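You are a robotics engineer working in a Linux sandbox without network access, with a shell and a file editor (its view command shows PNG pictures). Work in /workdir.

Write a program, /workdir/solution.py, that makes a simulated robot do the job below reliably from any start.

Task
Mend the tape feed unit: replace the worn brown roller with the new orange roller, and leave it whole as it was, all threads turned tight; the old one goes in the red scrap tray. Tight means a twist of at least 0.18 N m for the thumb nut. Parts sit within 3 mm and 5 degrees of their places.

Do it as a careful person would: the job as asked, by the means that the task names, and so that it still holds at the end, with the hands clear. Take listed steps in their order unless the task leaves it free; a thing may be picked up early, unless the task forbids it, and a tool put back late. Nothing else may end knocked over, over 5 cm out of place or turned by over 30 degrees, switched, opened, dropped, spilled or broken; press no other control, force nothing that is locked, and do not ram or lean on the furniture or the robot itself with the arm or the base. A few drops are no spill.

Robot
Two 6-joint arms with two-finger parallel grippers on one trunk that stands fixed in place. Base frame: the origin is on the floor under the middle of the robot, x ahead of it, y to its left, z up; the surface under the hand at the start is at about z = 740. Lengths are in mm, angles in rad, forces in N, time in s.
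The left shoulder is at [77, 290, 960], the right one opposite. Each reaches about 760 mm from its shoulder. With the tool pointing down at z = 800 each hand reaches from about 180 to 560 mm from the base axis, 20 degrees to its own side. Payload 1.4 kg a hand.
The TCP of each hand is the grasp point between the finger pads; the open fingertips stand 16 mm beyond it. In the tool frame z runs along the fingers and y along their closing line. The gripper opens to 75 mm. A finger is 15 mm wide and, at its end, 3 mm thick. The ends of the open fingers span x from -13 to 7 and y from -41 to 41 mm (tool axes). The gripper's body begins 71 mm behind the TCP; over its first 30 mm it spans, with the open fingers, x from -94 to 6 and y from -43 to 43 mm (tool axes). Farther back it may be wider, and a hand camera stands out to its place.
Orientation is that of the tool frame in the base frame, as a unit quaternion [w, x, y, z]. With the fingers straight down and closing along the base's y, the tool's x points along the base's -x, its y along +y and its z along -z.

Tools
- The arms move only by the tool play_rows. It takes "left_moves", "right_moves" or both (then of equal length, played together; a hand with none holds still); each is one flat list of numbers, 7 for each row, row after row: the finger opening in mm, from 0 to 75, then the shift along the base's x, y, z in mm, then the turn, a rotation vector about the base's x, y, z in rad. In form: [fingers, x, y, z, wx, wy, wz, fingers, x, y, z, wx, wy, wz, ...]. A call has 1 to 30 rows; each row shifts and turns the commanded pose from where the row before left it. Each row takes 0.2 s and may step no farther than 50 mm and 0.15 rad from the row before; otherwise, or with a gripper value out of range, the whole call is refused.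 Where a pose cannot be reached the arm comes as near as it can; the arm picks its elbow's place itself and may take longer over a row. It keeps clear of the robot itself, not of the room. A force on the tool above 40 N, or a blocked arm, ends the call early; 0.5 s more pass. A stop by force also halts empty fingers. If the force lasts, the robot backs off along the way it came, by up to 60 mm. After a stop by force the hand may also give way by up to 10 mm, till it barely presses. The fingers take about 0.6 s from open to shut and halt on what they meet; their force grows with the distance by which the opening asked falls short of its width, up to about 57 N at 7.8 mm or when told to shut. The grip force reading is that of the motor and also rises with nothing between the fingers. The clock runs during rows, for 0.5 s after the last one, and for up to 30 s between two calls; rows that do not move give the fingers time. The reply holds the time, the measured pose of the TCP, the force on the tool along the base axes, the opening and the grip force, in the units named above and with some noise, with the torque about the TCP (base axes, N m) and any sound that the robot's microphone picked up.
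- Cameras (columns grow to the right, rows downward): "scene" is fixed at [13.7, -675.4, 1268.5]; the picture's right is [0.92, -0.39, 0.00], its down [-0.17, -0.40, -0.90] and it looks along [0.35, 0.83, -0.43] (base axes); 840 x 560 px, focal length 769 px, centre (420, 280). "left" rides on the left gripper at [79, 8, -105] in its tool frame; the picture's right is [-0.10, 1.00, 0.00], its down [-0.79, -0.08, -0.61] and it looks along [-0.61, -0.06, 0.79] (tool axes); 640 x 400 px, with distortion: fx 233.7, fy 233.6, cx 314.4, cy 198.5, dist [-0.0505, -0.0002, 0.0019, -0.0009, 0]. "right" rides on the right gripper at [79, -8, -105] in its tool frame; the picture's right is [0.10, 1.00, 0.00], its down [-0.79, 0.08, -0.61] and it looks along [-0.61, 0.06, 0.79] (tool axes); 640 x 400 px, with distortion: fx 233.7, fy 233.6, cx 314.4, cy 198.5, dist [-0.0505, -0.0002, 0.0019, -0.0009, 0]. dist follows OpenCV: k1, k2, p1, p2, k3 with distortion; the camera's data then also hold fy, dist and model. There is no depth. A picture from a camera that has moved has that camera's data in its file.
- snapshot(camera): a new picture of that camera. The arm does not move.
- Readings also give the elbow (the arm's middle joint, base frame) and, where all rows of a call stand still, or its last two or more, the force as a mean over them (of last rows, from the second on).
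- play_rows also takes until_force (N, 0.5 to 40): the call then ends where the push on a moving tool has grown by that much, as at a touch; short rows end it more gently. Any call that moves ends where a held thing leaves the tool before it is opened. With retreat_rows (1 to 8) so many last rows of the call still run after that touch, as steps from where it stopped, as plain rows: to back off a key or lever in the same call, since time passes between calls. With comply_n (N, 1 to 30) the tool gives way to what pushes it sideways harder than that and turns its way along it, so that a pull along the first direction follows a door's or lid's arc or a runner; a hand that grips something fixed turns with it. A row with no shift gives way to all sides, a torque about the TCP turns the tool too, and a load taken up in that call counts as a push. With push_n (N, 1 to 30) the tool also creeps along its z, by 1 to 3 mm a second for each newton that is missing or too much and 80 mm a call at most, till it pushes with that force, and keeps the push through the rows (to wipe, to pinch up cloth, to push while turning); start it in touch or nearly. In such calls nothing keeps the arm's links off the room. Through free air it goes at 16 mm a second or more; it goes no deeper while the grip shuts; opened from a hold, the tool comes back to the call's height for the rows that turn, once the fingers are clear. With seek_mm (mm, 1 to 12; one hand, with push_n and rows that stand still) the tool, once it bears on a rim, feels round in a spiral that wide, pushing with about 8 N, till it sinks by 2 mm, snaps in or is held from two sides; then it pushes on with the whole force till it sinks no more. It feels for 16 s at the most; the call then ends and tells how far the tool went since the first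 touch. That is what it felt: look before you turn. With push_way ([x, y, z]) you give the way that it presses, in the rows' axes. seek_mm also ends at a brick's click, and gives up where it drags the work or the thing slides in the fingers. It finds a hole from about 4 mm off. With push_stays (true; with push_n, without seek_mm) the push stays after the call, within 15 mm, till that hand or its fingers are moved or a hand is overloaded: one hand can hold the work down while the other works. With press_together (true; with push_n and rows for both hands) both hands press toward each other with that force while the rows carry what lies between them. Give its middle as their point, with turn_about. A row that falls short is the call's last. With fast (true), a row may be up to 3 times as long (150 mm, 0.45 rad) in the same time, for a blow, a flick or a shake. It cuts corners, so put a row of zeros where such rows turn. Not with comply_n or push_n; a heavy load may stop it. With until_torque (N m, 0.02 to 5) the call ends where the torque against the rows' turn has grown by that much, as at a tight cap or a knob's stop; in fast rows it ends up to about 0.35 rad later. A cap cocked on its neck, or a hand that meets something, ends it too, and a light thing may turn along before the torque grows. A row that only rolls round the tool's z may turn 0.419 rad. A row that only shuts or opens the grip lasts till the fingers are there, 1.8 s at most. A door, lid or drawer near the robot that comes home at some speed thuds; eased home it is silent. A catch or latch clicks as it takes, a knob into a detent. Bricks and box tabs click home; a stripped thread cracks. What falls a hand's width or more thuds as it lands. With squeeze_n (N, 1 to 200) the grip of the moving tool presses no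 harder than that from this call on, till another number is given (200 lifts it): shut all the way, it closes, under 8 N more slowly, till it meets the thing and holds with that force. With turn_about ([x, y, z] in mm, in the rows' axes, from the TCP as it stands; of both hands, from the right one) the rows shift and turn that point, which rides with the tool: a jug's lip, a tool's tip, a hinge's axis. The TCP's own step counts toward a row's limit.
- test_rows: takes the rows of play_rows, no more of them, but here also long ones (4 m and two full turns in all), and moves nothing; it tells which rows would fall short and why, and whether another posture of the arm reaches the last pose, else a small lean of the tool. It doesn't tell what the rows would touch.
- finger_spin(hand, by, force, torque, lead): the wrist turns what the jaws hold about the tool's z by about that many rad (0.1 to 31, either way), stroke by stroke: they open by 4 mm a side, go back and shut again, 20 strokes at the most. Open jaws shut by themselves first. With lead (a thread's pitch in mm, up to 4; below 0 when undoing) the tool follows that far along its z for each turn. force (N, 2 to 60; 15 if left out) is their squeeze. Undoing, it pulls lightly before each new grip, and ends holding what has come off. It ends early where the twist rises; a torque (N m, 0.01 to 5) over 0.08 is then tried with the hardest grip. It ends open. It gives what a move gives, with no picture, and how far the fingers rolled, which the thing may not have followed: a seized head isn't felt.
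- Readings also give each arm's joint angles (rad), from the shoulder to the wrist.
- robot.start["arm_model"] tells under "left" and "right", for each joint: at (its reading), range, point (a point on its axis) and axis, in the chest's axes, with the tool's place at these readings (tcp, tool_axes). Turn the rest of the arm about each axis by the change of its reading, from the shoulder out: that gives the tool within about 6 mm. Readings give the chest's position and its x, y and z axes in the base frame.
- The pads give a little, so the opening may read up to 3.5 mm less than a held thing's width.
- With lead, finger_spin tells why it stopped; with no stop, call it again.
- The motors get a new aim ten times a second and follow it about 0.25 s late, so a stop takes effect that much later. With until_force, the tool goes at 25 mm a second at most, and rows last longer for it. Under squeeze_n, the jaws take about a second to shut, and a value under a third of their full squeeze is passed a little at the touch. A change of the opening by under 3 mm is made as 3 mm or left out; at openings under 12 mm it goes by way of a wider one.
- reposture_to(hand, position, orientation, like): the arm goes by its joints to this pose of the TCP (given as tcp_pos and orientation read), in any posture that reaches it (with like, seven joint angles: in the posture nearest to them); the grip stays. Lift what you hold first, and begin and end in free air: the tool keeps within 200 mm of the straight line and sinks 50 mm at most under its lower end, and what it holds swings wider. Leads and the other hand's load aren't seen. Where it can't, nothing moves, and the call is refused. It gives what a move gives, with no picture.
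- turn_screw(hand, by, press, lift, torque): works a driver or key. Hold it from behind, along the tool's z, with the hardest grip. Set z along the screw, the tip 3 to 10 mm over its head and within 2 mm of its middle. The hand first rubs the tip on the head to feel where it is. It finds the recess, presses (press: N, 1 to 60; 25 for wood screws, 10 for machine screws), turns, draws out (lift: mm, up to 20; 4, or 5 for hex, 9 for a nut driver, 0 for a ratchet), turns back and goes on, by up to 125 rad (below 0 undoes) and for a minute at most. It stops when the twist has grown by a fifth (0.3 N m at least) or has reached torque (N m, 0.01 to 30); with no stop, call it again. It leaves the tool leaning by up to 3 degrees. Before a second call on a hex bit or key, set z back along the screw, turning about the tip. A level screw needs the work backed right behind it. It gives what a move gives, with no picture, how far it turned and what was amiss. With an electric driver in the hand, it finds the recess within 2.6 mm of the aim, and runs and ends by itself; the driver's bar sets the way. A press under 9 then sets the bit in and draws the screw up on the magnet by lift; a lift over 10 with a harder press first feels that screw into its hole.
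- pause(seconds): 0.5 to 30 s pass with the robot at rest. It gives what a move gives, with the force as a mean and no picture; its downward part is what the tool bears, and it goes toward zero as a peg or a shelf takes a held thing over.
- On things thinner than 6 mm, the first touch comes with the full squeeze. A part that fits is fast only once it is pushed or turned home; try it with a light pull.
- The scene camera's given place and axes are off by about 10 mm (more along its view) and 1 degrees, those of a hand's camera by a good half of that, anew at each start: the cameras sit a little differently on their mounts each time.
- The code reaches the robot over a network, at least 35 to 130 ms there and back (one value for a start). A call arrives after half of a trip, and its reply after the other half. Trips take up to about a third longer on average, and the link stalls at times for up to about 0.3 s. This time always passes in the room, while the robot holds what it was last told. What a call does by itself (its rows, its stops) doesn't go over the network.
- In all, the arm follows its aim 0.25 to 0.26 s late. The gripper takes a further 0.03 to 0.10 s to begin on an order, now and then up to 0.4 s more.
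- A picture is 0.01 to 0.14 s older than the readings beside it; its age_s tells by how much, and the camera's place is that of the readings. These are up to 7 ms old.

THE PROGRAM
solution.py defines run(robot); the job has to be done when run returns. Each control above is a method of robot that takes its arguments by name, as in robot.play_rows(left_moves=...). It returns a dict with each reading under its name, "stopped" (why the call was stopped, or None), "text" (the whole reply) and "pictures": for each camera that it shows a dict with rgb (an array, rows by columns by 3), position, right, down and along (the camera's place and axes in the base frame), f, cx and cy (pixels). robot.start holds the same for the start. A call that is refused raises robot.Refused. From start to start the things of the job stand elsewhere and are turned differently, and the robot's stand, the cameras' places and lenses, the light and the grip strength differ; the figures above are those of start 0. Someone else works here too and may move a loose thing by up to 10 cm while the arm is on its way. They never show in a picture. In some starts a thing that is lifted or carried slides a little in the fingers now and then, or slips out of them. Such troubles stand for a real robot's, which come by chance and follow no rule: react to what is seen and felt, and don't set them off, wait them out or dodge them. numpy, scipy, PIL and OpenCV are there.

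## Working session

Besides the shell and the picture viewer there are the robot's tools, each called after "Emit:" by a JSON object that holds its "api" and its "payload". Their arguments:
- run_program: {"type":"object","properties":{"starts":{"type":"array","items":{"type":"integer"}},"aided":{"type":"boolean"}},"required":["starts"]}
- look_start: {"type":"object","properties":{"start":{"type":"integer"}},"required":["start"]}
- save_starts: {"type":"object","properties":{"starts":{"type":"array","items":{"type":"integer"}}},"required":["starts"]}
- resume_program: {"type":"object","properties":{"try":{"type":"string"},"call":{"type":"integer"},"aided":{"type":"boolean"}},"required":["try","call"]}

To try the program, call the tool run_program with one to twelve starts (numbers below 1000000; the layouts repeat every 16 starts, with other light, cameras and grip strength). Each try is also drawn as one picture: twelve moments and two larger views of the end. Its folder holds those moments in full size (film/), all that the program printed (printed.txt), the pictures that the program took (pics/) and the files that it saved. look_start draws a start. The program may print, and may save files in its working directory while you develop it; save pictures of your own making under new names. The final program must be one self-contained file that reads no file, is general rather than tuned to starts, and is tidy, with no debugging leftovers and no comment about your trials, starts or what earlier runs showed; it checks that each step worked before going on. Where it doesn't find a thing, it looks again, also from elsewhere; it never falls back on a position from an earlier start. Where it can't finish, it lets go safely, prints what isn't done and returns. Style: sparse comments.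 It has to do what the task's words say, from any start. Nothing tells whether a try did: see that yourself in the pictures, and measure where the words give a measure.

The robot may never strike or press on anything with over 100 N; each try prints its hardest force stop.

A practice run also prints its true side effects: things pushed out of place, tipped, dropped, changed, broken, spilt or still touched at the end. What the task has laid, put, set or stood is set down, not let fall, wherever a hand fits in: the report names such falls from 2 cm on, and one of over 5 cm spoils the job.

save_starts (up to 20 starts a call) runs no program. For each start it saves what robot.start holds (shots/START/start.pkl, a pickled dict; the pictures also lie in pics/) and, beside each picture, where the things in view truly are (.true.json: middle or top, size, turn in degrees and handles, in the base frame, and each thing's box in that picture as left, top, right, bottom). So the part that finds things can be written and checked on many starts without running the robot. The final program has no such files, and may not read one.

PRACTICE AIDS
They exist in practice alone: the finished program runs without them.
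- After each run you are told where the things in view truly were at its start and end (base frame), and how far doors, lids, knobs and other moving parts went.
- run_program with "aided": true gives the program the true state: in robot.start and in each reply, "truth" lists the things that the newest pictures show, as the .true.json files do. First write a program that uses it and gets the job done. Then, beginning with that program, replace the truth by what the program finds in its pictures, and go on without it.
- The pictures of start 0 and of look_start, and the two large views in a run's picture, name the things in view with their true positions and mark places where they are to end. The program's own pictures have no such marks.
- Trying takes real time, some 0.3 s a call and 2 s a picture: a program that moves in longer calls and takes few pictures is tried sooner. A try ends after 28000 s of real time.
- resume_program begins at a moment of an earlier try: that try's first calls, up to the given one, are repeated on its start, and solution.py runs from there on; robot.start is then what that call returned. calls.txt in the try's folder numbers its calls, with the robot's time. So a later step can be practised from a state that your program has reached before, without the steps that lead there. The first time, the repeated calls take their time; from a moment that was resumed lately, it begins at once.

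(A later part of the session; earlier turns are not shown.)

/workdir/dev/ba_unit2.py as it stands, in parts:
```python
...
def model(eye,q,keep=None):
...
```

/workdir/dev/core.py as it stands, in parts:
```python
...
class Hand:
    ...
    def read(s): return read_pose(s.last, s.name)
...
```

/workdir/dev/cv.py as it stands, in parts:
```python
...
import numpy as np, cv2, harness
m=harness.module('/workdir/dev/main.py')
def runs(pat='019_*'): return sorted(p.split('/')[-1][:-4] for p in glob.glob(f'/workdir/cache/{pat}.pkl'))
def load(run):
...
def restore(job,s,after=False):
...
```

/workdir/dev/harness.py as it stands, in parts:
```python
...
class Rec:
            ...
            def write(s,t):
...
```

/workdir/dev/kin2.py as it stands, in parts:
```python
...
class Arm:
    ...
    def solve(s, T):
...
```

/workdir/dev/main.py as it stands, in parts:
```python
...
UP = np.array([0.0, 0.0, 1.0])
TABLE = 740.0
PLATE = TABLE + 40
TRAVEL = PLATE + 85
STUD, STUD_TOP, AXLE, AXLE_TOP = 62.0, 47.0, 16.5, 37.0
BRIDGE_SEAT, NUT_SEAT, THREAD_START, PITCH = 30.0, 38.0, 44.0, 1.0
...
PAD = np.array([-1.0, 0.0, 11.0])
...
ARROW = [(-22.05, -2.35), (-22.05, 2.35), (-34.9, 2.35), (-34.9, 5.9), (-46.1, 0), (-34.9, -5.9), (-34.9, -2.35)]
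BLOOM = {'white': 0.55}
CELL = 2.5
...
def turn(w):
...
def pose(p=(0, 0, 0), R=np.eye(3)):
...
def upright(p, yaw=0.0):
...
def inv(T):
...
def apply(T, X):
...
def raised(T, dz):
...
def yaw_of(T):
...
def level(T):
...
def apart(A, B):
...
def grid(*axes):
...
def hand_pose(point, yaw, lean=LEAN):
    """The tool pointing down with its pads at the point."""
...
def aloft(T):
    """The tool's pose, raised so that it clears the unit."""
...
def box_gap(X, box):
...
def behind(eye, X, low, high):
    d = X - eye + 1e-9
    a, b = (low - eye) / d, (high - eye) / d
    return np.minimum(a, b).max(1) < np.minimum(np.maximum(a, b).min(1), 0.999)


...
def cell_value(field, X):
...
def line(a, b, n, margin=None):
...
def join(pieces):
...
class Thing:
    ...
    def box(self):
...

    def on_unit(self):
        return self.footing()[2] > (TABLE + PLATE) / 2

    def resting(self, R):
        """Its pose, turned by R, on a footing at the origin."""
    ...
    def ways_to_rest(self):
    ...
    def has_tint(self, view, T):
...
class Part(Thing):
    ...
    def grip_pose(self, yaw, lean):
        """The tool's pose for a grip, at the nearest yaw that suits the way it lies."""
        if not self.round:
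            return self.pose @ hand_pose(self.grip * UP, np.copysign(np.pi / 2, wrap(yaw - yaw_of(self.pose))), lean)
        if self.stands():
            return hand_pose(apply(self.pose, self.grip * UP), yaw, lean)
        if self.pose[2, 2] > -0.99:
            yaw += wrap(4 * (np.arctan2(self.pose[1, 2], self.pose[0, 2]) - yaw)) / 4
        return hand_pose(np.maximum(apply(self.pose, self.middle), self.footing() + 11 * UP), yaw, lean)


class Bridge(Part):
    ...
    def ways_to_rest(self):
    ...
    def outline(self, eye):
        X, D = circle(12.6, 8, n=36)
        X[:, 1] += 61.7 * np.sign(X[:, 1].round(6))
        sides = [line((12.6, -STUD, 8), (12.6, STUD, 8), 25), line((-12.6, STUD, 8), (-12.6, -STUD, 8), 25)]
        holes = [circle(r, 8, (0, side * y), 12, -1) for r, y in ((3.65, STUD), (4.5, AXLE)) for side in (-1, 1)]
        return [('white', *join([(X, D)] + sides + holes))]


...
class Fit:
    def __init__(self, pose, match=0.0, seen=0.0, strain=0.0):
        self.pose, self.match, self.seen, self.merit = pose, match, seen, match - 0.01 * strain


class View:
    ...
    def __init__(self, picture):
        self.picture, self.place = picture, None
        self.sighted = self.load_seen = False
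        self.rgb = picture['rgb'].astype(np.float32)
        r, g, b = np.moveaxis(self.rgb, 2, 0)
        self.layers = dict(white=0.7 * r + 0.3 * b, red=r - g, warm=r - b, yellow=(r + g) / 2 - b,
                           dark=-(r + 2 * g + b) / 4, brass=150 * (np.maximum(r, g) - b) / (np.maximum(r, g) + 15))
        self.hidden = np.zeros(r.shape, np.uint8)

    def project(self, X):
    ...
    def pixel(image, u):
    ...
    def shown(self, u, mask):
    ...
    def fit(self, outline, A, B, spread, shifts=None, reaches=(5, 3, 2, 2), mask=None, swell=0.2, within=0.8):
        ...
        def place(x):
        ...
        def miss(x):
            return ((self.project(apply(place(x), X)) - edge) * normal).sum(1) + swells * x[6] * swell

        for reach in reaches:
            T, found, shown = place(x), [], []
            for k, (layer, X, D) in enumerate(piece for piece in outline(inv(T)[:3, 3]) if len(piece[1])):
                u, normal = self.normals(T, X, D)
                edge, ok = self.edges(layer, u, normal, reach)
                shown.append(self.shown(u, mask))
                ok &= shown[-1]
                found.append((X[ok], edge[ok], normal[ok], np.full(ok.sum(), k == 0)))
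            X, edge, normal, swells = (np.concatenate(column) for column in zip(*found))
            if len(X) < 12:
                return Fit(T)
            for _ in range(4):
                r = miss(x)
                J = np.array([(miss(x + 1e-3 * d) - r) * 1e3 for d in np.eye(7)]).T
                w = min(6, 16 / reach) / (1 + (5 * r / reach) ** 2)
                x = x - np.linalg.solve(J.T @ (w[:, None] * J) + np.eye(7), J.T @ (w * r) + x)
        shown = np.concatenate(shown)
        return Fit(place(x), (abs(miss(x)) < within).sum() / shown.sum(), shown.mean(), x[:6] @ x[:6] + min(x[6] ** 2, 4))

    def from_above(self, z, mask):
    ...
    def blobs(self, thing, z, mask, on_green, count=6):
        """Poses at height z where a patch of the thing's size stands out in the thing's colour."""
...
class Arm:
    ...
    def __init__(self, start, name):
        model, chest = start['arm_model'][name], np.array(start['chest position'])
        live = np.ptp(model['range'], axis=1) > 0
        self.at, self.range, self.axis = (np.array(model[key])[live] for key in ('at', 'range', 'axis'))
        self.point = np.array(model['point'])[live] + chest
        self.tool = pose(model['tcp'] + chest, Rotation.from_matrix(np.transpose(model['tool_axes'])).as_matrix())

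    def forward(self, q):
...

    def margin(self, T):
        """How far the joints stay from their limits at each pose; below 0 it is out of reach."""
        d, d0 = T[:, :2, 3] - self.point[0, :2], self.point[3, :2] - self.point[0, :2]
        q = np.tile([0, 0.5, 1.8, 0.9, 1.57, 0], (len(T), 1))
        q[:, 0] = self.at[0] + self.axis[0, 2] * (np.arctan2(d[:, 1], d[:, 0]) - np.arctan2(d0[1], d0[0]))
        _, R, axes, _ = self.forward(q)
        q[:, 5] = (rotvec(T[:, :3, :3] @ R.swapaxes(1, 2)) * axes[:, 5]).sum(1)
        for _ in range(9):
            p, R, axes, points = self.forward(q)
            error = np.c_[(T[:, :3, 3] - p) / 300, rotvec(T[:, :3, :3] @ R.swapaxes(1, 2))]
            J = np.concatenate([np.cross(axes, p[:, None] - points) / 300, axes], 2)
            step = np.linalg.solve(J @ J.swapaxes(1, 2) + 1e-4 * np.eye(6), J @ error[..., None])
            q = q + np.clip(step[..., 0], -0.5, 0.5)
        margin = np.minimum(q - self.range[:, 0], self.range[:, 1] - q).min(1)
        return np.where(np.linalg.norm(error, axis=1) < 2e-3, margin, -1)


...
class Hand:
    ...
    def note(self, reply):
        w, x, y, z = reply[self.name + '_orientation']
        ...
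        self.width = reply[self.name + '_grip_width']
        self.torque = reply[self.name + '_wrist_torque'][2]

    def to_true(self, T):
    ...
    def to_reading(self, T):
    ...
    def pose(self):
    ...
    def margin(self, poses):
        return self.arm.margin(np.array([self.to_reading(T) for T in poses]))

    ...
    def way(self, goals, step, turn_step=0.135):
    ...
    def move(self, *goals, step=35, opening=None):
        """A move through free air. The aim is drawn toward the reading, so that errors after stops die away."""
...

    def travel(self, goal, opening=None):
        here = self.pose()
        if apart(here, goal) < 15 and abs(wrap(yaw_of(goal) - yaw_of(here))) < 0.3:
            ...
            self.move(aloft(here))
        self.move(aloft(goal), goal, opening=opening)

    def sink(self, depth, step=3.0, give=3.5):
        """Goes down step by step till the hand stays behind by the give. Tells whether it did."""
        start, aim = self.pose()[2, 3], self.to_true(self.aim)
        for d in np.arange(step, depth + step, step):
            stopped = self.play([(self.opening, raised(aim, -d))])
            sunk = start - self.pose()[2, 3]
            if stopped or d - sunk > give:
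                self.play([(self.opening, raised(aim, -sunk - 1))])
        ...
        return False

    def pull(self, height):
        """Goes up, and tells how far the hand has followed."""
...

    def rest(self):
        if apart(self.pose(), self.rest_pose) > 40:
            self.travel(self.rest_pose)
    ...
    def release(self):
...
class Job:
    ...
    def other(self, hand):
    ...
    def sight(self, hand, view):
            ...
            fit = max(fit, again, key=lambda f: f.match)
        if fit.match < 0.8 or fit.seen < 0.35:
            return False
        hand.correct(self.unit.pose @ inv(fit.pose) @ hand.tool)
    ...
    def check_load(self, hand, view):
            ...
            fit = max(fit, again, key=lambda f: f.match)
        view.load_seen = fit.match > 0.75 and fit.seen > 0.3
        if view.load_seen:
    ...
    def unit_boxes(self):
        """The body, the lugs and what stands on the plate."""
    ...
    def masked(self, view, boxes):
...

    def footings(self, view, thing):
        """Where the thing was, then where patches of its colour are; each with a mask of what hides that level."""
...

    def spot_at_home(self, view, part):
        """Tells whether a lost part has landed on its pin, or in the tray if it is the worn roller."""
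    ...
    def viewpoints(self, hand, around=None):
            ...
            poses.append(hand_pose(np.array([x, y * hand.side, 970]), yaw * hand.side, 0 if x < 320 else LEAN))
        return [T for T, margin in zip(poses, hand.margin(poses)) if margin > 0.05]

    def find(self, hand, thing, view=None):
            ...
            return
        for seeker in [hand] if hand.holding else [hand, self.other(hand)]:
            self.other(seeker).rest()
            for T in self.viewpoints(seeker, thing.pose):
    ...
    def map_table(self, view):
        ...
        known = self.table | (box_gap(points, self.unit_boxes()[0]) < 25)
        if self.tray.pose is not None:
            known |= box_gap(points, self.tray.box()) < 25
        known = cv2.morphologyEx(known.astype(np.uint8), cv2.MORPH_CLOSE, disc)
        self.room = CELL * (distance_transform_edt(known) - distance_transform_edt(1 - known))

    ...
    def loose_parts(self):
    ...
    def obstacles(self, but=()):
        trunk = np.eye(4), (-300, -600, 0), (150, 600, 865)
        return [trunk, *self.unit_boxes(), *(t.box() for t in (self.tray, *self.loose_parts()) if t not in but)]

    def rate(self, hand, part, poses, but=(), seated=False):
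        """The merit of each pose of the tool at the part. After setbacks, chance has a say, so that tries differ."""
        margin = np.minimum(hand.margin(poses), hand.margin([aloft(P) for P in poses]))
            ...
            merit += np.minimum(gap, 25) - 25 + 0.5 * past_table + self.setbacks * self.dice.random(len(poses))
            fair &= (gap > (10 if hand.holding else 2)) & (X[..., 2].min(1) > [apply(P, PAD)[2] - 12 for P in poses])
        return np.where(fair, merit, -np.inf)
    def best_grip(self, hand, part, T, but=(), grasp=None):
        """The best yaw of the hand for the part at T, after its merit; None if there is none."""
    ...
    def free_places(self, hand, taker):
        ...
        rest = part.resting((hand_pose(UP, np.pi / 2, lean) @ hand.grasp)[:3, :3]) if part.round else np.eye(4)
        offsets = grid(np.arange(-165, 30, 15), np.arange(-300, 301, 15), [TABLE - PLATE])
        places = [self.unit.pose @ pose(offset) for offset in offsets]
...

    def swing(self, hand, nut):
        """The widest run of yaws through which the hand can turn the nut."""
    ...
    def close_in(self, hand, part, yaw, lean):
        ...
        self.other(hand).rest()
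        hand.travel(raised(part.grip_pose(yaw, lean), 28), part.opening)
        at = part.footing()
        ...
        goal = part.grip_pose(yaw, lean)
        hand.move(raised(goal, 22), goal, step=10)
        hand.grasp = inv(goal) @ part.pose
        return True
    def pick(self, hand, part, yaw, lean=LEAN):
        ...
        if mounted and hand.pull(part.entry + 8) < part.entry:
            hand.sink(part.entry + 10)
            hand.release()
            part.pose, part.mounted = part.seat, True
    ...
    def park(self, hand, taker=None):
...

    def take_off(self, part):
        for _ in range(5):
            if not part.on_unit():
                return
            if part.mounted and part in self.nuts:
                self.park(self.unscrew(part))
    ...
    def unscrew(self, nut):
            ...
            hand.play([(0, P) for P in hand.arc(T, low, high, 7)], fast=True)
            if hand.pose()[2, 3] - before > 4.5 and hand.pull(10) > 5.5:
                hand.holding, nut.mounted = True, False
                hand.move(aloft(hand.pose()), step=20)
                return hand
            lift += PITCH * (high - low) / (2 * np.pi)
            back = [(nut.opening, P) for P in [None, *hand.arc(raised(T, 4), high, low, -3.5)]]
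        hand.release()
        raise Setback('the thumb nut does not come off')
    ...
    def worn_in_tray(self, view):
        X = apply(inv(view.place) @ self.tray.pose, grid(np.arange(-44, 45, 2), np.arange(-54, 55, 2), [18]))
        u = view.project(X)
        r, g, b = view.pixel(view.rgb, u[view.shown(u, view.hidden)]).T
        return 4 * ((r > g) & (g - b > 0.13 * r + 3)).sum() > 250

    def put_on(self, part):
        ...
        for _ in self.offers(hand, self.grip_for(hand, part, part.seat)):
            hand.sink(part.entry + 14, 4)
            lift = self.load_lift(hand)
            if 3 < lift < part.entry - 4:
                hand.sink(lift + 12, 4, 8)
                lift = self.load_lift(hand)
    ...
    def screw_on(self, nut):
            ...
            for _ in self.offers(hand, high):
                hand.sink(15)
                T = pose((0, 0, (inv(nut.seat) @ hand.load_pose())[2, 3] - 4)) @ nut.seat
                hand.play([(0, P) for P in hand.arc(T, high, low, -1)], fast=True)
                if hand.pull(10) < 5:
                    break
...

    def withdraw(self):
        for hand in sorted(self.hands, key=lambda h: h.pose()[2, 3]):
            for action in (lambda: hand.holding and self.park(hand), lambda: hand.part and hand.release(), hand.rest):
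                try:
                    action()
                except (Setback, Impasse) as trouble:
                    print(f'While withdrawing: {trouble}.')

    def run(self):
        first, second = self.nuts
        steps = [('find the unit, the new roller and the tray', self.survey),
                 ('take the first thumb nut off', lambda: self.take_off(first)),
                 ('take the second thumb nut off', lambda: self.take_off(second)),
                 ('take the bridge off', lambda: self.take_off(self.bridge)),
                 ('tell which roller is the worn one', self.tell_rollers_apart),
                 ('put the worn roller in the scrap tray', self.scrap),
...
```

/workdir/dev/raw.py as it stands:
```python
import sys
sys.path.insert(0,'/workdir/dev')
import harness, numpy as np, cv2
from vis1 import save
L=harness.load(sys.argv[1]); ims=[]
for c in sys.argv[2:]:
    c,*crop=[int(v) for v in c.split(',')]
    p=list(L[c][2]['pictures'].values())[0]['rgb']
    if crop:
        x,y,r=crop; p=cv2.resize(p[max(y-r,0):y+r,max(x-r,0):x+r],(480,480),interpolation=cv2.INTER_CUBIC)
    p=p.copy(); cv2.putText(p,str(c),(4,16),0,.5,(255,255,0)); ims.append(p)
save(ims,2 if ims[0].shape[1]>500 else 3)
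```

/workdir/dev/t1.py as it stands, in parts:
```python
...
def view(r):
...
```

```bash
cd /workdir && cp dev/main.py dev/main_019.py && python3 - <<'E'
s=open('dev/main.py').read()
def rep(a,b,n=1):
    global s
    assert s.count(a)==n,(s.count(a),a)
    s=s.replace(a,b)
rep("BLOOM = {'white': 0.55}","BLOOM = {'white': 0.55, 'pale': 0.3}")
rep("        return [('white', *join([(X, D)] + sides + holes))]","        return [('pale', *join([(X, D)] + sides + holes))]")
rep("""        self.layers = dict(white=0.7 * r + 0.3 * b, red=r - g, warm=r - b, yellow=(r + g) / 2 - b,
""","""        self.layers = dict(white=0.7 * r + 0.3 * b, pale=2 * r - 1.2 * g, red=r - g, warm=r - b, yellow=(r + g) / 2 - b,
""")
rep("""    def __init__(self, pose, match=0.0, seen=0.0, strain=0.0):
        self.pose, self.match, self.seen, self.merit = pose, match, seen, match - 0.01 * strain
""",'''    """Seen is the share of the outline that shows, match the share of that on an edge, main that of its first layer."""

    def __init__(self, pose, match=0.0, main=0.0, seen=0.0, strain=0.0):
        self.pose, self.match, self.main, self.seen, self.merit = pose, match, main, seen, match - 0.01 * strain
''')
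rep("X, edge, normal, swells = (np","X, edge, normal, first = (np")
rep("+ swells * x[6] * swell","+ first * x[6] * swell")
rep("""        shown = np.concatenate(shown)
        return Fit(place(x), (abs(miss(x)) < within).sum() / shown.sum(), shown.mean(), x[:6] @ x[:6] + min(x[6] ** 2, 4))
""","""        hit, all_shown = abs(miss(x)) < within, np.concatenate(shown)
        return Fit(place(x), hit.sum() / all_shown.sum(), hit[first].sum() / max(shown[0].sum(), 1), all_shown.mean(),
                   x[:6] @ x[:6] + min(x[6] ** 2, 4))
""")
rep("        if fit.match < 0.8 or fit.seen < 0.35:\n","        if fit.match < (0.65 if fit.main > 0.88 else 0.8) or fit.seen < 0.35:\n")
rep("view.load_seen = fit.match > 0.75 and fit.seen > 0.3","view.load_seen = fit.match > 0.72 and fit.seen > 0.3")
# kinematics
rep("""        live = np.ptp(model['range'], axis=1) > 0
        self.at, self.range, self.axis = (np.array(model[key])[live] for key in ('at', 'range', 'axis'))
        self.point = np.array(model['point'])[live] + chest
""","""        self.live = np.ptp(model['range'], axis=1) > 0
        self.at, self.range, self.axis = (np.array(model[key])[self.live] for key in ('at', 'range', 'axis'))
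        self.point = np.array(model['point'])[self.live] + chest
""")
rep('''    def margin(self, T):
        """How far the joints stay from their limits at each pose; below 0 it is out of reach."""
''','''    def solve(self, T):
        """The joint angles for each pose, and how far they stay from their limits; below 0 it is out of reach."""
''')
rep("        return np.where(np.linalg.norm(error, axis=1) < 2e-3, margin, -1)","        return q, np.where(np.linalg.norm(error, axis=1) < 2e-3, margin, -1)")
rep("        return self.arm.margin(np.array([self.to_reading(T) for T in poses]))","        return self.arm.solve(np.array([self.to_reading(T) for T in poses]))[1]")
rep("""        self.torque = reply[self.name + '_wrist_torque'][2]
""","""        self.joints = np.array(reply[self.name + '_joint angles'])[self.arm.live]
        self.push, self.torque = reply[self.name + '_wrist_force'][2], reply[self.name + '_wrist_torque'][2]
""")
rep('''    def travel(self, goal, opening=None):
''','''    def route(self, goal):
        """Straight to the goal where the arm can follow that line, else by its joints."""
        if self.margin(self.way([goal], 35)).min() > 0.03:
            return [goal]
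        end = self.arm.solve(self.to_reading(goal)[None])[0][0]
        points, turns, _, _ = self.arm.forward(np.linspace(self.joints, end, 9)[1:-1])
        return [aloft(self.to_true(pose(p, R))) for p, R in zip(points, turns)] + [goal]

    def travel(self, goal, opening=None):
''')
rep("        self.move(aloft(goal), goal, opening=opening)","        self.move(*self.route(aloft(goal)), goal, opening=opening)")
rep('''    def sink(self, depth, step=3.0, give=3.5):
        """Goes down step by step till the hand stays behind by the give. Tells whether it did."""
        start, aim = self.pose()[2, 3], self.to_true(self.aim)
''','''    def sink(self, depth, step=3.0, give=3.5):
        """Goes down step by step till the hand bears on something, by its lag and its push. Tells whether it does."""
        start, push, aim = self.pose()[2, 3], self.push, self.to_true(self.aim)
''')
rep("            if stopped or d - sunk > give:","            if stopped or d - sunk + (self.push - push) / 4 > give:")
rep('''    def rest(self):
''','''    def comes_free(self):
        return self.pull(13) > 5.5

    def rest(self):
''')
rep("""            hand.sink(part.entry + 10)
""","""            hand.sink(part.entry + 10, give=9)
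""")
rep("hand.sink(part.entry + 14, 4)","hand.sink(part.entry + 14, 4, 6)")
rep("hand.sink(lift + 12, 4, 8)","hand.sink(lift + 12, 4, 13)")
rep("hand.sink(15)","hand.sink(15, give=5)")
rep("                if hand.pull(10) < 5:","                if not hand.comes_free():")
rep("""            if hand.pose()[2, 3] - before > 4.5 and hand.pull(10) > 5.5:
""","""            lift += PITCH * (high - low) / (2 * np.pi)
            if (lift > 3.5 or hand.pose()[2, 3] - before > 3) and hand.comes_free():
""")
rep("""                return hand
            lift += PITCH * (high - low) / (2 * np.pi)
""","""                return hand
""")
rep("""        hand.move(raised(goal, 22), goal, step=10)
        hand.grasp""","""        hand.move(raised(goal, 22), raised(goal, 9), step=10)
        hand.aim = hand.reading
        hand.move(raised(goal, 1.8), step=3)
        hand.grasp""")
# spot
a=s.index("    def footings(self"); b=s.index("    def spot_at_home")
s=s[:a]+'''    def levels(self, view, thing):
        """The heights at which the thing may lie, each with a mask of what hides it there and with its support."""
        boxes, above = self.unit_boxes(), [part.box() for part in (self.bridge, *self.nuts) if part.mounted]
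        levels = {TABLE: (self.masked(view, boxes), None), PLATE: (self.masked(view, above), boxes[0])}
        if self.bridge.mounted and thing in self.nuts:
            levels[PLATE + NUT_SEAT] = self.masked(view, above[1:]), above[0]
        return levels

    def footings(self, view, thing, levels):
        """Where patches of the thing's colour are, other than its twin."""
        z, eye = 0.6 * thing.height, view.place[:3, 3]
        twins = [apply(part.pose, part.middle) - eye for part in self.parts
                 if part.name == thing.name and part is not thing and not part.lost]
        for floor, (mask, support) in levels.items():
            if support is None or thing.lost:
                for T in view.blobs(thing, floor + z, mask, 0 if support else 0.3):
                    ray = (T[:3, 3] - eye) / np.linalg.norm(T[:3, 3] - eye)
                    if (all(np.linalg.norm(np.cross(ray, twin)) > 18 for twin in twins)
                            and (support is None or box_gap(T[:3, 3] - (z + 2) * UP, support) < 3)):
                        yield raised(T, -z), mask

    def fit_at(self, view, thing, footing, mask):
        """The best fit of the thing at the footing, over the ways in which it may rest, and the pose that it gives."""
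        near, tilt = np.arange(-9, 9.1, 1.5) * (1 if thing.round else 1.6), 0.02 + thing.wobble
        spread = [10, 10, (2 if view.sighted else 8) + 60 * thing.wobble, tilt, tilt, 0.3]
        A, fits = inv(view.place) @ footing, []
        for B in thing.ways_to_rest():
            fit = view.fit(thing.loose_outline, A, B, spread, grid(near, near, [0]), mask=mask, swell=0.35, within=1)
            fits.append((fit.merit + 0.04 * (not fits), fit, B))
            if not 0.1 < fits[0][0] < 0.99:
                break
        merit, fit, B = max(fits, key=lambda entry: entry[0])
        T = view.place @ fit.pose
        T = level(T @ inv(B)) @ B if not thing.wobble else T if T[2, 2] < 0.995 else level(T)
        return merit * (fit.seen > 0.5 and thing.has_tint(view, fit.pose)), fit.seen, T

    def spot(self, view, thing):
        """Looks for the thing where it was, then elsewhere, the nearest first."""
        if thing.lost and self.spot_at_home(view, thing):
            return True
        levels = self.levels(view, thing)
        if thing.pose is not None and not thing.lost:
            x, y, z = thing.footing()
            z = min(levels, key=lambda floor: abs(floor - z))
            footing = upright((x, y, z), 0 if thing.round else yaw_of(thing.pose))
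            merit, _, T = self.fit_at(view, thing, footing, levels[z][0])
            if merit > (0.7 if abs(T[2, 2] - thing.pose[2, 2]) < 0.1 and apart(T, thing.pose) < 8 else 0.8):
                thing.pose = T
                return True
        found = []
        for footing, mask in sorted(self.footings(view, thing, levels),
                                    key=lambda entry: 0 if thing.pose is None else apart(entry[0], thing.pose)):
            merit, seen, T = self.fit_at(view, thing, footing, mask)
            if merit > 0.8 and seen > 0.6:
                found.append((merit + 0.3 * seen, T))
                if found[-1][0] > 1.15:
                    break
        if found:
            thing.pose, thing.lost = max(found, key=lambda entry: entry[0])[1], False
        return bool(found)

'''+s[b:]
rep("""        for seeker in [hand] if hand.holding else [hand, self.other(hand)]:
""","""        thing.lost = thing.pose is not None and thing in self.parts
        for seeker in [hand] if hand.holding else [hand, self.other(hand)]:
""")
a=s.index("        offsets = grid(np.arange(-165"); b=s.index("    def swing(")
s=s[:a]+'''        offsets = grid(np.arange(-270, 30, 15), np.arange(-360, 361, 15), [TABLE - PLATE])
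        places = sorted((self.unit.pose @ pose(offset) for offset in offsets),
                        key=lambda T: apart(T, here) + 0.5 * apart(T, self.unit.pose))
        spine = line((0, -part.length / 2, 0), (0, part.length / 2, 0), 9, part.width / part.length / 2)[0]
        X = np.array([apply(T, spine + 5 * UP) for T in places])
        gaps = [box_gap(X, box) for box in self.obstacles([part])]
        gaps += [box_gap(X, p.box()) - 15 for p in self.loose_parts() if p is not part]
        gaps = np.min(gaps, (0, 2))
        for least_gap, least_merit in ((45, -5), (25, -25)):
            for T, points, gap in zip(places, X, gaps):
                if gap > least_gap and cell_value(self.room, points).min() > 35:
                    grips = [self.best_grip(hand, part, T @ rest, grasp=hand.grasp), self.best_grip(taker, part, T)]
                    if all(grips) and min(grips)[0] > least_merit:
                        yield T @ rest, grips[0][1]

'''+s[b:]
rep('''    def take_off(self, part):
        for _ in range(5):
            if not part.on_unit():
                return
''','''    def take_off(self, part, floor=TABLE):
        """Done when the part lies no higher than the floor: a nut that fell on the plate waits till the bridge is off."""
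        for _ in range(5):
            if part.footing()[2] < floor + 20:
                return
''')
rep('''    def on_unit(self):
        return self.footing()[2] > (TABLE + PLATE) / 2

''','')
rep("lambda: self.take_off(first))","lambda: self.take_off(first, PLATE))")
rep("lambda: self.take_off(second))","lambda: self.take_off(second, PLATE))")
rep("lambda: self.take_off(self.bridge))","lambda: [self.take_off(part) for part in (self.bridge, first, second)])")
a=s.index("    def withdraw(self)"); b=s.index("    def run(self)")
s=s[:a]+'''    def withdraw(self):
        def let_go():
            if hand.holding:
                hand.sink(hand.pose()[2, 3] - TABLE, 4, 6)
            if hand.holding or hand.part and hand.opening == 0:
                hand.release()

        for hand in sorted(self.hands, key=lambda h: h.pose()[2, 3]):
            for action in (lambda: hand.holding and self.park(hand), let_go, hand.rest):
                try:
                    action()
                except (Setback, Impasse) as trouble:
                    print(f'While withdrawing: {trouble}.')

'''+s[b:]
open('dev/main.py','w').write(s)
E
cat > dev/t23.py <<'E'
# spot test on the cached views where a loose thing was looked for
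from cv import *
import time
NAMES={'orange roller':'orange roller','worn roller':'worn brown roller','bridge':'bearing bridge','thumb nut':'thumb nut'}
run,idx,lo,hi=sys.argv[1],int(sys.argv[2]),int(sys.argv[3]),int(sys.argv[4])
job,L,U0=load(run)
for s in L:
    if not lo<=s['n']<=hi or not s['by'].startswith(('find','close_in')): continue
    h,v=restore(job,s,True); th=job.parts[idx]
    if len(sys.argv)>5: th.lost=True
    t=time.time(); r=job.spot(v,th); e=''
    tr=[t_ for t_ in s['truth'] or [] if t_['name']==NAMES[th.name]]
    if r:
        p=m.apply(m.inv(job.unit.pose)@th.pose,th.middle); e=f'{p}'
        if tr: t_=min(tr,key=lambda t:np.linalg.norm(t['centre']-U0-p)); e+=f" err {p-(t_['centre']-U0)} tilt {np.degrees(np.arccos(np.clip(th.pose[2,2],-1,1))):.0f}/{t_['tilt']}"
    print(s['n'],s['hand'][0],int(v.sighted),r,e,len(tr),f'{time.time()-t:.1f}s')
E
cd dev; export OMP_NUM_THREADS=1 OPENBLAS_NUM_THREADS=1; python3 t23.py 019_start7 4 80 100; python3 t23.py 019_start6 3 36 62 L;  python3 t23.py 019_start10 3 36 75 L
```

```text
82 l 1 True [-25.7  60.6  10. ] err [ 2.3  1.1 -3. ] tilt 90/90 2 0.7s
85 r 1 True [-27.5  59.7  11.9] err [ 0.5  0.2 -1.1] tilt 90/90 2 0.5s
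89 r 1 True [-27.6  59.5  11.6] err [ 0.4 -0.  -1.4] tilt 90/90 2 0.5s
93 r 1 True [-27.7  59.6  11.2] err [ 0.3  0.1 -1.8] tilt 90/90 2 0.5s
97 r 1 True [-26.8  59.5  13.1] err [1.2 0.  0.1] tilt 90/90 2 0.5s
38 r 1 True [ 45.3 -74.3   5.7] err [ 1.3 -0.8 -2.3] tilt 180/180 2 0.8s
41 r 0 False  2 0.5s
43 r 1 True [ 44.5 -72.4   7.1] err [ 0.5  1.1 -0.9] tilt 180/180 2 0.7s
45 r 0 False  2 1.8s
49 l 0 False  2 0.7s
51 l 1 False  2 4.7s
53 l 0 True [ 50.1 -82.5   3.4] err [ 6.1 -9.  -4.6] tilt 180/180 2 4.4s
38 r 1 False  2 1.2s
41 r 1 False  2 3.2s
43 r 1 False  2 3.1s
45 r 1 False  2 0.6s
47 r 1 False  2 3.6s
49 r 0 False  2 2.7s
51 r 1 False  2 3.8s
53 r 1 False  2 2.7s
55 r 1 False  2 3.7s
57 r 1 False  2 2.9s
59 r 1 False  2 3.1s
63 l 1 False  2 1.8s
65 l 1 False  2 3.6s
67 l 1 False  2 1.2s
69 l 0 False  2 3.5s
71 l 1 False  2 3.4s
73 l 0 False  2 3.6s
75 l 0 True [-8.  83.9 14.6] err [ -8.   22.4 -31.4] tilt 0/0 2 0.6s
```

```bash
cd /workdir && sed -i 's/            if support is None or thing.lost:/            if support is None or thing.lost and view.sighted:/' dev/main.py && sed -n 44,58p runs/019_start6/printed.txt | cut -c1-150; python3 dev/raw.py 019_start6 41 45 51 136
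```

```text
     lift None nut 0.00(0.00)/0.00 
     spot thumb nut True [26] nut 1.00(0.96)/1.00 nut 0.82(0.77)/1.00 nut 0.81(0.77)/1.00 [ 45.3 -74.3  13.7] err [ 1.3 -0.8 -2.3] tilt 180/180
#39 81.8 r move<travel pad [410.2 -93.7 861.6] yaw -80 F [ 0.4 -0.2 -3.1] tq -0.01 g 40.0  
#40 84.8 r move<travel pad [ 454.1 -104.9  863.3] yaw -30 F [ 4.2  4.7 -1.7] tq -0.02 g 40.0  
#41 look find<close_in<pick unit 0.00(0.00)/0.00 unit 0.00(0.00)/0.00 sighted False shift [ 1.5 -2.1 -2.3] [0.4 4.1 0.5]
     spot thumb nut False [27] nut 0.86(0.83)/0.24 nut 0.38(0.36)/0.31 nut 0.26(0.26)/0.38  
#42 87.6 r move<travel pad [ 430.5 -104.8  920.7] yaw -0 F [-5.  -3.1 -1.3] tq -0.05 g 40.0  
#43 look find<close_in<pick unit 0.97(0.94)/0.91 sighted True shift [-2.2 -2.3 -4.3] [0.2 3.4 1.5]
     spot thumb nut True [26] nut 1.00(0.95)/1.00 nut 0.89(0.83)/1.00 nut 0.87(0.82)/1.00 [ 44.8 -72.4  14.8] err [ 0.8  1.1 -1.2] tilt 180/180
#44 90.8 r move<travel pad [ 453.1 -103.2  818. ] yaw -30 F [-0.1 -0.7  2.7] tq -0.02 g 40.0  
#45 look close_in<pick<shift unit 0.00(0.00)/0.00 unit 0.64(0.59)/0.35 sighted False shift [-2.2 -2.3 -4.3] [0.2 3.4 1.5]
     spot thumb nut False [54] nut 0.57(0.57)/0.61 nut 0.61(0.52)/0.59 nut 0.50(0.48)/0.56  
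Trying again: the thumb nut does not show from close by.
#46 93.2 r move<recover pad [ 452.9 -102.6  862.8] yaw -29 F [ 0.7 -1.  -3.2] tq 0.02 g 40.0  
#47 96.2 r move<travel pad [ 300.5 -380.2  970.7] yaw -0 F [-3.2  1.3 -0.6] tq -0.04 g 40.0  
```

View /workdir/view/a.png

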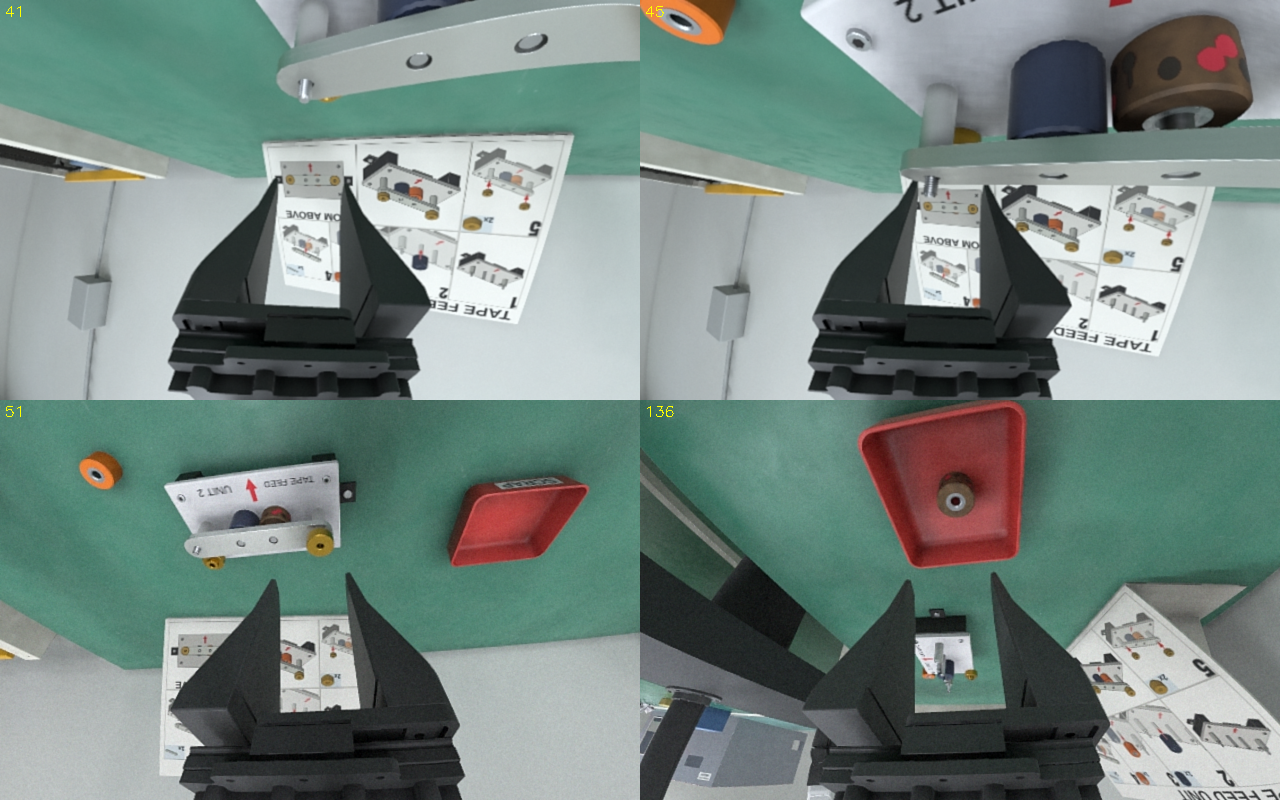

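```bash
cd /workdir && python3 - <<'E'
s=open('dev/main.py').read()
def rep(a,b,n=1):
    global s
    assert s.count(a)==n,(s.count(a),a)
    s=s.replace(a,b)
rep('''    return np.minimum(a, b).max(1) < np.minimum(np.maximum(a, b).min(1), 0.999)
''','''    return np.maximum(np.minimum(a, b).max(1), 0) < np.minimum(np.maximum(a, b).min(1), 0.999)


def between(box, eye, X):
    T, low, high = box
    return behind(apply(inv(T), eye), apply(inv(T), X), low, high)
''')
a=s.index("    def levels(self"); b=s.index("    def spot_at_home")
s=s[:a]+'''    def levels(self, thing):
        """The heights at which the thing may lie, each with the boxes that may hide it there and with its support."""
        boxes, above = self.unit_boxes(), [part.box() for part in (self.bridge, *self.nuts) if part.mounted]
        levels = {TABLE: (boxes, None), PLATE: (above, boxes[0])}
        if self.bridge.mounted and thing in self.nuts:
            levels[PLATE + NUT_SEAT] = above[1:], above[0]
        return levels

    def footings(self, view, thing):
        """Where patches of the thing's colour are, other than its twin."""
        z, eye = 0.6 * thing.height, view.place[:3, 3]
        twins = [apply(part.pose, part.middle) - eye for part in self.parts
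                 if part.name == thing.name and part is not thing and not part.lost]
        for floor, (boxes, support) in self.levels(thing).items():
            if support is None or thing.lost and view.sighted:
                for T in view.blobs(thing, floor + z, self.masked(view, boxes), 0 if support else 0.3):
                    ray = (T[:3, 3] - eye) / np.linalg.norm(T[:3, 3] - eye)
                    if (all(np.linalg.norm(np.cross(ray, twin)) > 18 for twin in twins)
                            and (support is None or box_gap(T[:3, 3] - (z + 2) * UP, support) < 3)):
                        yield raised(T, -z)

    def fit_at(self, view, thing, footing):
        """The best fit of the thing at the footing, over the ways in which it may rest: merit, share seen and pose."""
        X = apply(raised(footing, 3), thing.hull)
        mask = self.masked(view, [box for box in self.obstacles([thing])[1:]
                                  if not thing.round or between(box, view.place[:3, 3], X).any()])
        near, tilt = np.arange(-9, 9.1, 1.5) * (1 if thing.round else 1.6), 0.02 + thing.wobble
        spread = [10, 10, (2 if view.sighted else 8) + 60 * thing.wobble, tilt, tilt, 0.3]
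        A, fits = inv(view.place) @ footing, []
        for B in thing.ways_to_rest():
            fit = view.fit(thing.loose_outline, A, B, spread, grid(near, near, [0]), mask=mask, swell=0.35, within=1)
            fits.append((fit.merit + 0.04 * (not fits), fit, B))
            if not 0.1 < fits[0][0] < 0.99:
                break
        merit, fit, B = max(fits, key=lambda entry: entry[0])
        T = view.place @ fit.pose
        T = level(T @ inv(B)) @ B if not thing.wobble else T if T[2, 2] < 0.995 else level(T)
        return merit * (fit.seen > 0.5 and thing.has_tint(view, fit.pose)), fit.seen, T

    def spot(self, view, thing):
        """Looks for the thing where it was, then elsewhere, the nearest first."""
        if thing.lost and self.spot_at_home(view, thing):
            return True
        if thing.pose is not None and not thing.lost:
            x, y, z = thing.footing()
            z = min(self.levels(thing), key=lambda floor: abs(floor - z))
            merit, _, T = self.fit_at(view, thing, upright((x, y, z), 0 if thing.round else yaw_of(thing.pose)))
            if merit > (0.7 if abs(T[2, 2] - thing.pose[2, 2]) < 0.1 and apart(T, thing.pose) < 8 else 0.8):
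                thing.pose = T
                return True
        found = []
        for footing in sorted(self.footings(view, thing), key=lambda T: thing.pose is None or apart(T, thing.pose)):
            merit, seen, T = self.fit_at(view, thing, footing)
            if merit > 0.8 and seen > 0.6:
                found.append((merit + 0.3 * seen, T))
                if found[-1][0] > 1.15:
                    break
        if found:
            thing.pose, thing.lost = max(found, key=lambda entry: entry[0])[1], False
        return bool(found)

'''+s[b:]
rep("""        return [trunk, *self.unit_boxes(), *(t.box() for t in (self.tray, *self.loose_parts()) if t not in but)]
""","""        things = [t for t in (self.tray, *self.loose_parts()) if t.pose is not None and t not in but]
        return [trunk, *self.unit_boxes(), *(thing.box() for thing in things)]
""")
rep('''    def rate(self, hand, part, poses, but=(), seated=False):
''','''    def hidden_share(self, hand, part, poses):
        """How much of the part the camera would not see, with the tool just over each pose."""
        eyes = np.array([(raised(P, CLOSE) @ inv(hand.mount))[:3, 3] for P in poses])
        points = apply(poses[0], PAD) + grid([-7, 7], [-7, 7], [0])
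        return np.mean([np.any([between(box, X, eyes) for box in self.obstacles([part])], 0) for X in points], 0)

    def rate(self, hand, part, poses, but=(), seated=False):
''')
rep("""            fair &= (gap""","""            merit -= 0 if hand.holding else 150 * self.hidden_share(hand, part, poses) ** 2
            fair &= (gap""")
rep("raised(part.grip_pose(yaw, lean), 28)","raised(part.grip_pose(yaw, lean), CLOSE)")
rep("TRAVEL = PLATE + 85\n","TRAVEL, CLOSE = PLATE + 85, 28.0\n")
open('dev/main.py','w').write(s)
E
cat > dev/t24.py <<'E'
from cv import *
for run in runs():
    job,L,U0=load(run); out=[]
    for s in L:
        h,v=restore(job,s,True)
        if job.tray.pose is None or h.name!='left' or m.apart(h.pose(),job.tray.pose)>260: continue
        X=m.apply(m.inv(v.place)@job.tray.pose,m.grid(np.arange(-44,45,2),np.arange(-54,55,2),[18])); u=v.project(X); sh=v.shown(u,v.hidden)
        r,g,b=v.pixel(v.rgb,u[sh]).T
        if sh.mean()<.3: continue
        old=4*((r>g)&(g-b>.13*r+3)).sum(); new=4*((r>g)&(r-g<.42*r)&(g-b>.06*r)).sum()
        inside=m.apart(job.worn.pose,job.tray.pose)<30 and not h.holding
        out.append(f"{'IN' if inside else 'e'} {old}/{new}({m.apart(h.pose(),job.tray.pose):.0f})")
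    print(run[9:],'  '.join(out))
E
cd dev; export OMP_NUM_THREADS=1 OPENBLAS_NUM_THREADS=1; python3 t24.py; python3 t23.py 019_start7 4 80 90; python3 t23.py 019_start6 3 36 62 L
```

```text
10 e 0/0(210)  e 0/0(205)  e 0/0(222)  e 0/0(215)  e 0/172(129)  e 24/84(210)  e 8/308(205)  e 12/248(241)  e 4/228(125)  e 0/0(223)  e 0/0(223)  e 0/0(216)  e 0/184(129)  e 0/28(208)  e 16/284(205)  e 0/168(241)  e 0/0(5)  IN 532/752(4)  IN 672/1072(144)  IN 696/1244(128)
11 e 0/0(179)  e 8/196(170)  e 0/332(6)  IN 520/676(5)  IN 156/168(137)  e 0/0(233)  IN 72/212(232)  IN 100/292(233)  IN 124/348(236)
13 e 120/356(217)
14 e 0/196(223)  e 4/92(223)  e 0/0(3)  IN 512/684(5)  e 448/816(256)  e 300/828(253)  e 416/844(253)  IN 504/828(250)  IN 500/840(250)  IN 400/936(252)
2 e 0/0(256)  e 0/16(105)  e 0/0(6)  IN 280/736(4)  IN 0/768(257)  IN 0/804(257)  IN 0/924(260)
3 e 16/164(141)  e 164/708(207)  e 0/276(4)  IN 700/836(4)
4 e 0/0(212)  e 0/44(131)  e 0/0(5)  IN 336/676(4)  e 12/660(248)  e 68/856(246)  e 56/780(246)  e 44/672(246)  e 16/708(248)  e 72/756(247)  e 24/728(247)  IN 56/792(246)  IN 36/772(247)  IN 40/852(246)
5 e 36/448(136)  e 0/0(210)  e 0/0(6)  IN 584/684(5)
6 e 0/212(204)  e 0/104(195)  e 0/0(258)  e 0/0(202)  e 0/0(6)  IN 244/700(4)  IN 256/716(4)  IN 104/760(216)  IN 0/8(198)  IN 116/668(113)
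7 e 0/0(240)  e 68/508(180)
8 e 0/0(187)  e 0/0(243)  e 0/0(3)  IN 472/700(3)
9 e 0/0(176)  e 0/12(167)  e 0/0(6)  IN 364/624(6)
82 l 1 True [-25.7  60.6  10. ] err [ 2.3  1.1 -3. ] tilt 90/90 2 0.8s
85 r 1 True [-27.5  59.7  11.9] err [ 0.5  0.2 -1.1] tilt 90/90 2 0.5s
89 r 1 True [-27.6  59.5  11.6] err [ 0.4 -0.  -1.4] tilt 90/90 2 0.5s
38 r 1 True [ 45.3 -74.3   5.7] err [ 1.3 -0.8 -2.3] tilt 180/180 2 0.8s
41 r 0 False  2 0.4s
43 r 1 True [ 44.7 -72.4   6.8] err [ 0.7  1.1 -1.2] tilt 180/180 2 0.7s
45 r 0 False  2 0.1s
49 l 0 False  2 0.6s
51 l 1 False  2 1.8s
53 l 0 False  2 0.6s
```

```bash
cd /workdir && python3 - <<'E'
s=open('dev/main.py').read()
def rep(a,b,n=1):
    global s
    assert s.count(a)==n,(s.count(a),a)
    s=s.replace(a,b)
rep("""        X = apply(inv(view.place) @ self.tray.pose, grid(np.arange(-44, 45, 2), np.arange(-54, 55, 2), [18]))
""",'''        """Tells from a steep view whether enough of the tray's inside is brown."""
        if apart(view.place, self.tray.pose) > 0.8 * (view.place[2, 3] - TABLE):
            return False
        self.spot(view, self.tray)
        X = apply(inv(view.place) @ self.tray.pose, grid(np.arange(-44, 45, 2), np.arange(-54, 55, 2), [18]))
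''')
rep("        return 4 * ((r > g) & (g - b > 0.13 * r + 3)).sum() > 250","        return 4 * ((r > g) & (r - g < 0.42 * r) & (g - b > 0.06 * r)).sum() > 400")
rep("""        return [T for T, margin in zip(poses, hand.margin(poses)) if margin > 0.05]
""","""        if self.tray.pose is not None:
            poses.append(hand_pose(self.tray.pose[:3, 3] + 140 * UP, -np.pi / 2))
        return [T for T, margin in zip(poses, hand.margin(poses)) if margin > 0.05]
""")
open('dev/main.py','w').write(s)
E
cat > dev/t25.py <<'E'
from cv import *
for run in runs():
    job,L,U0=load(run)
    for s in L:
        if s['by'].startswith('scrap'):
            h,v=restore(job,s,True); t=job.tray.pose.copy(); print(run[9:],job.worn_in_tray(v),round(m.apart(v.place,job.tray.pose)/(v.place[2,3]-740),2),(job.tray.pose-t)[:3,3],end='; ')
print()
for run,n in(('019_start7',86),('019_start10',302)):
    L=harness.load(run); job=m.Job(types.SimpleNamespace(start=L[0][2],Refused=KeyError)); h=job.hands[1]
    h.note(L[n-1][2] if 'right_tcp_pos' in L[n-1][2] else L[n-2][2]); h.aim=h.reading
    rows=np.reshape(L[n][1]['right_moves'],(-1,7)); T=h.reading.copy(); P=[]
    for r in rows: T=m.pose(T[:3,3]+r[1:4],m.turn(r[4:])@T[:3,:3]); P.append(T)
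    print(run,np.round(h.margin(P),2).tolist())
    R=h.route(T); W=h.way(R,35); print('  route',len(R),len(W),np.round(h.margin(W),2).tolist()); print('  ',[m.apply(T,m.PAD).round().astype(int).tolist() for T in R])
E
cd dev; python3 t25.py
```

```text
10 True 0.5 [0.9 1.6 0.2]; 11 True 0.53 [-0.   0.8 -0.2]; 14 True 0.52 [ 0.5 -0.3  0.6]; 2 True 0.53 [ 2.2 -0.4 -1.3]; 3 True 0.52 [ 0.7 -3.2  0.1]; 4 True 0.46 [0.2 0.4 0.2]; 5 True 0.53 [-0.3  0.8 -0.9]; 6 True 0.48 [ 0.6  1.1 -0. ]; 8 True 0.44 [ 2.8 -0.1 -0.1]; 9 True 0.5 [ 0.4 -0.2  0.2]; 
019_start7 [0.17, 0.06, -1.0, -1.0, -1.0, -1.0, -1.0, -1.0, -1.0, -1.0, -1.0, -1.0, -1.0, -1.0, -1.0, -1.0, -1.0, -1.0, 0.08, 0.14, 0.18, 0.21, 0.22, 0.21, 0.21]
  route 8 32 [0.27, 0.26, 0.26, 0.26, 0.26, 0.25, 0.25, 0.25, 0.25, 0.25, 0.25, 0.25, 0.24, 0.24, 0.24, 0.24, 0.23, 0.23, 0.23, 0.23, 0.22, 0.22, 0.22, 0.23, 0.22, 0.21, 0.21, 0.22, 0.21, 0.21, 0.21, 0.21]
   [[392, 67, 880], [390, 57, 887], [386, 51, 893], [381, 49, 898], [378, 52, 904], [377, 58, 910], [379, 66, 918], [385, 75, 927]]
019_start10 [1.2, 1.14, 1.07, 0.98, 0.88, 0.78, 0.66, 0.53, 0.35, -1.0, -1.0, -1.0, -1.0, -1.0, -1.0, -1.0, -1.0, -1.0, -1.0, -1.0, -1.0, -1.0, -1.0, 0.1, 0.24, 0.37, 0.45, 0.36, 0.36]
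  route 8 36 [1.22, 1.18, 1.16, 1.14, 1.11, 1.08, 1.06, 1.05, 1.02, 1.0, 0.98, 0.97, 0.97, 0.94, 0.92, 0.91, 0.9, 0.9, 0.87, 0.85, 0.84, 0.83, 0.83, 0.81, 0.79, 0.78, 0.77, 0.77, 0.74, 0.72, 0.68, 0.62, 0.55, 0.49, 0.42, 0.36]
   [[396, 156, 865], [388, 139, 865], [382, 124, 865], [377, 113, 865], [372, 106, 865], [367, 102, 865], [361, 101, 865], [353, 103, 862]]
```

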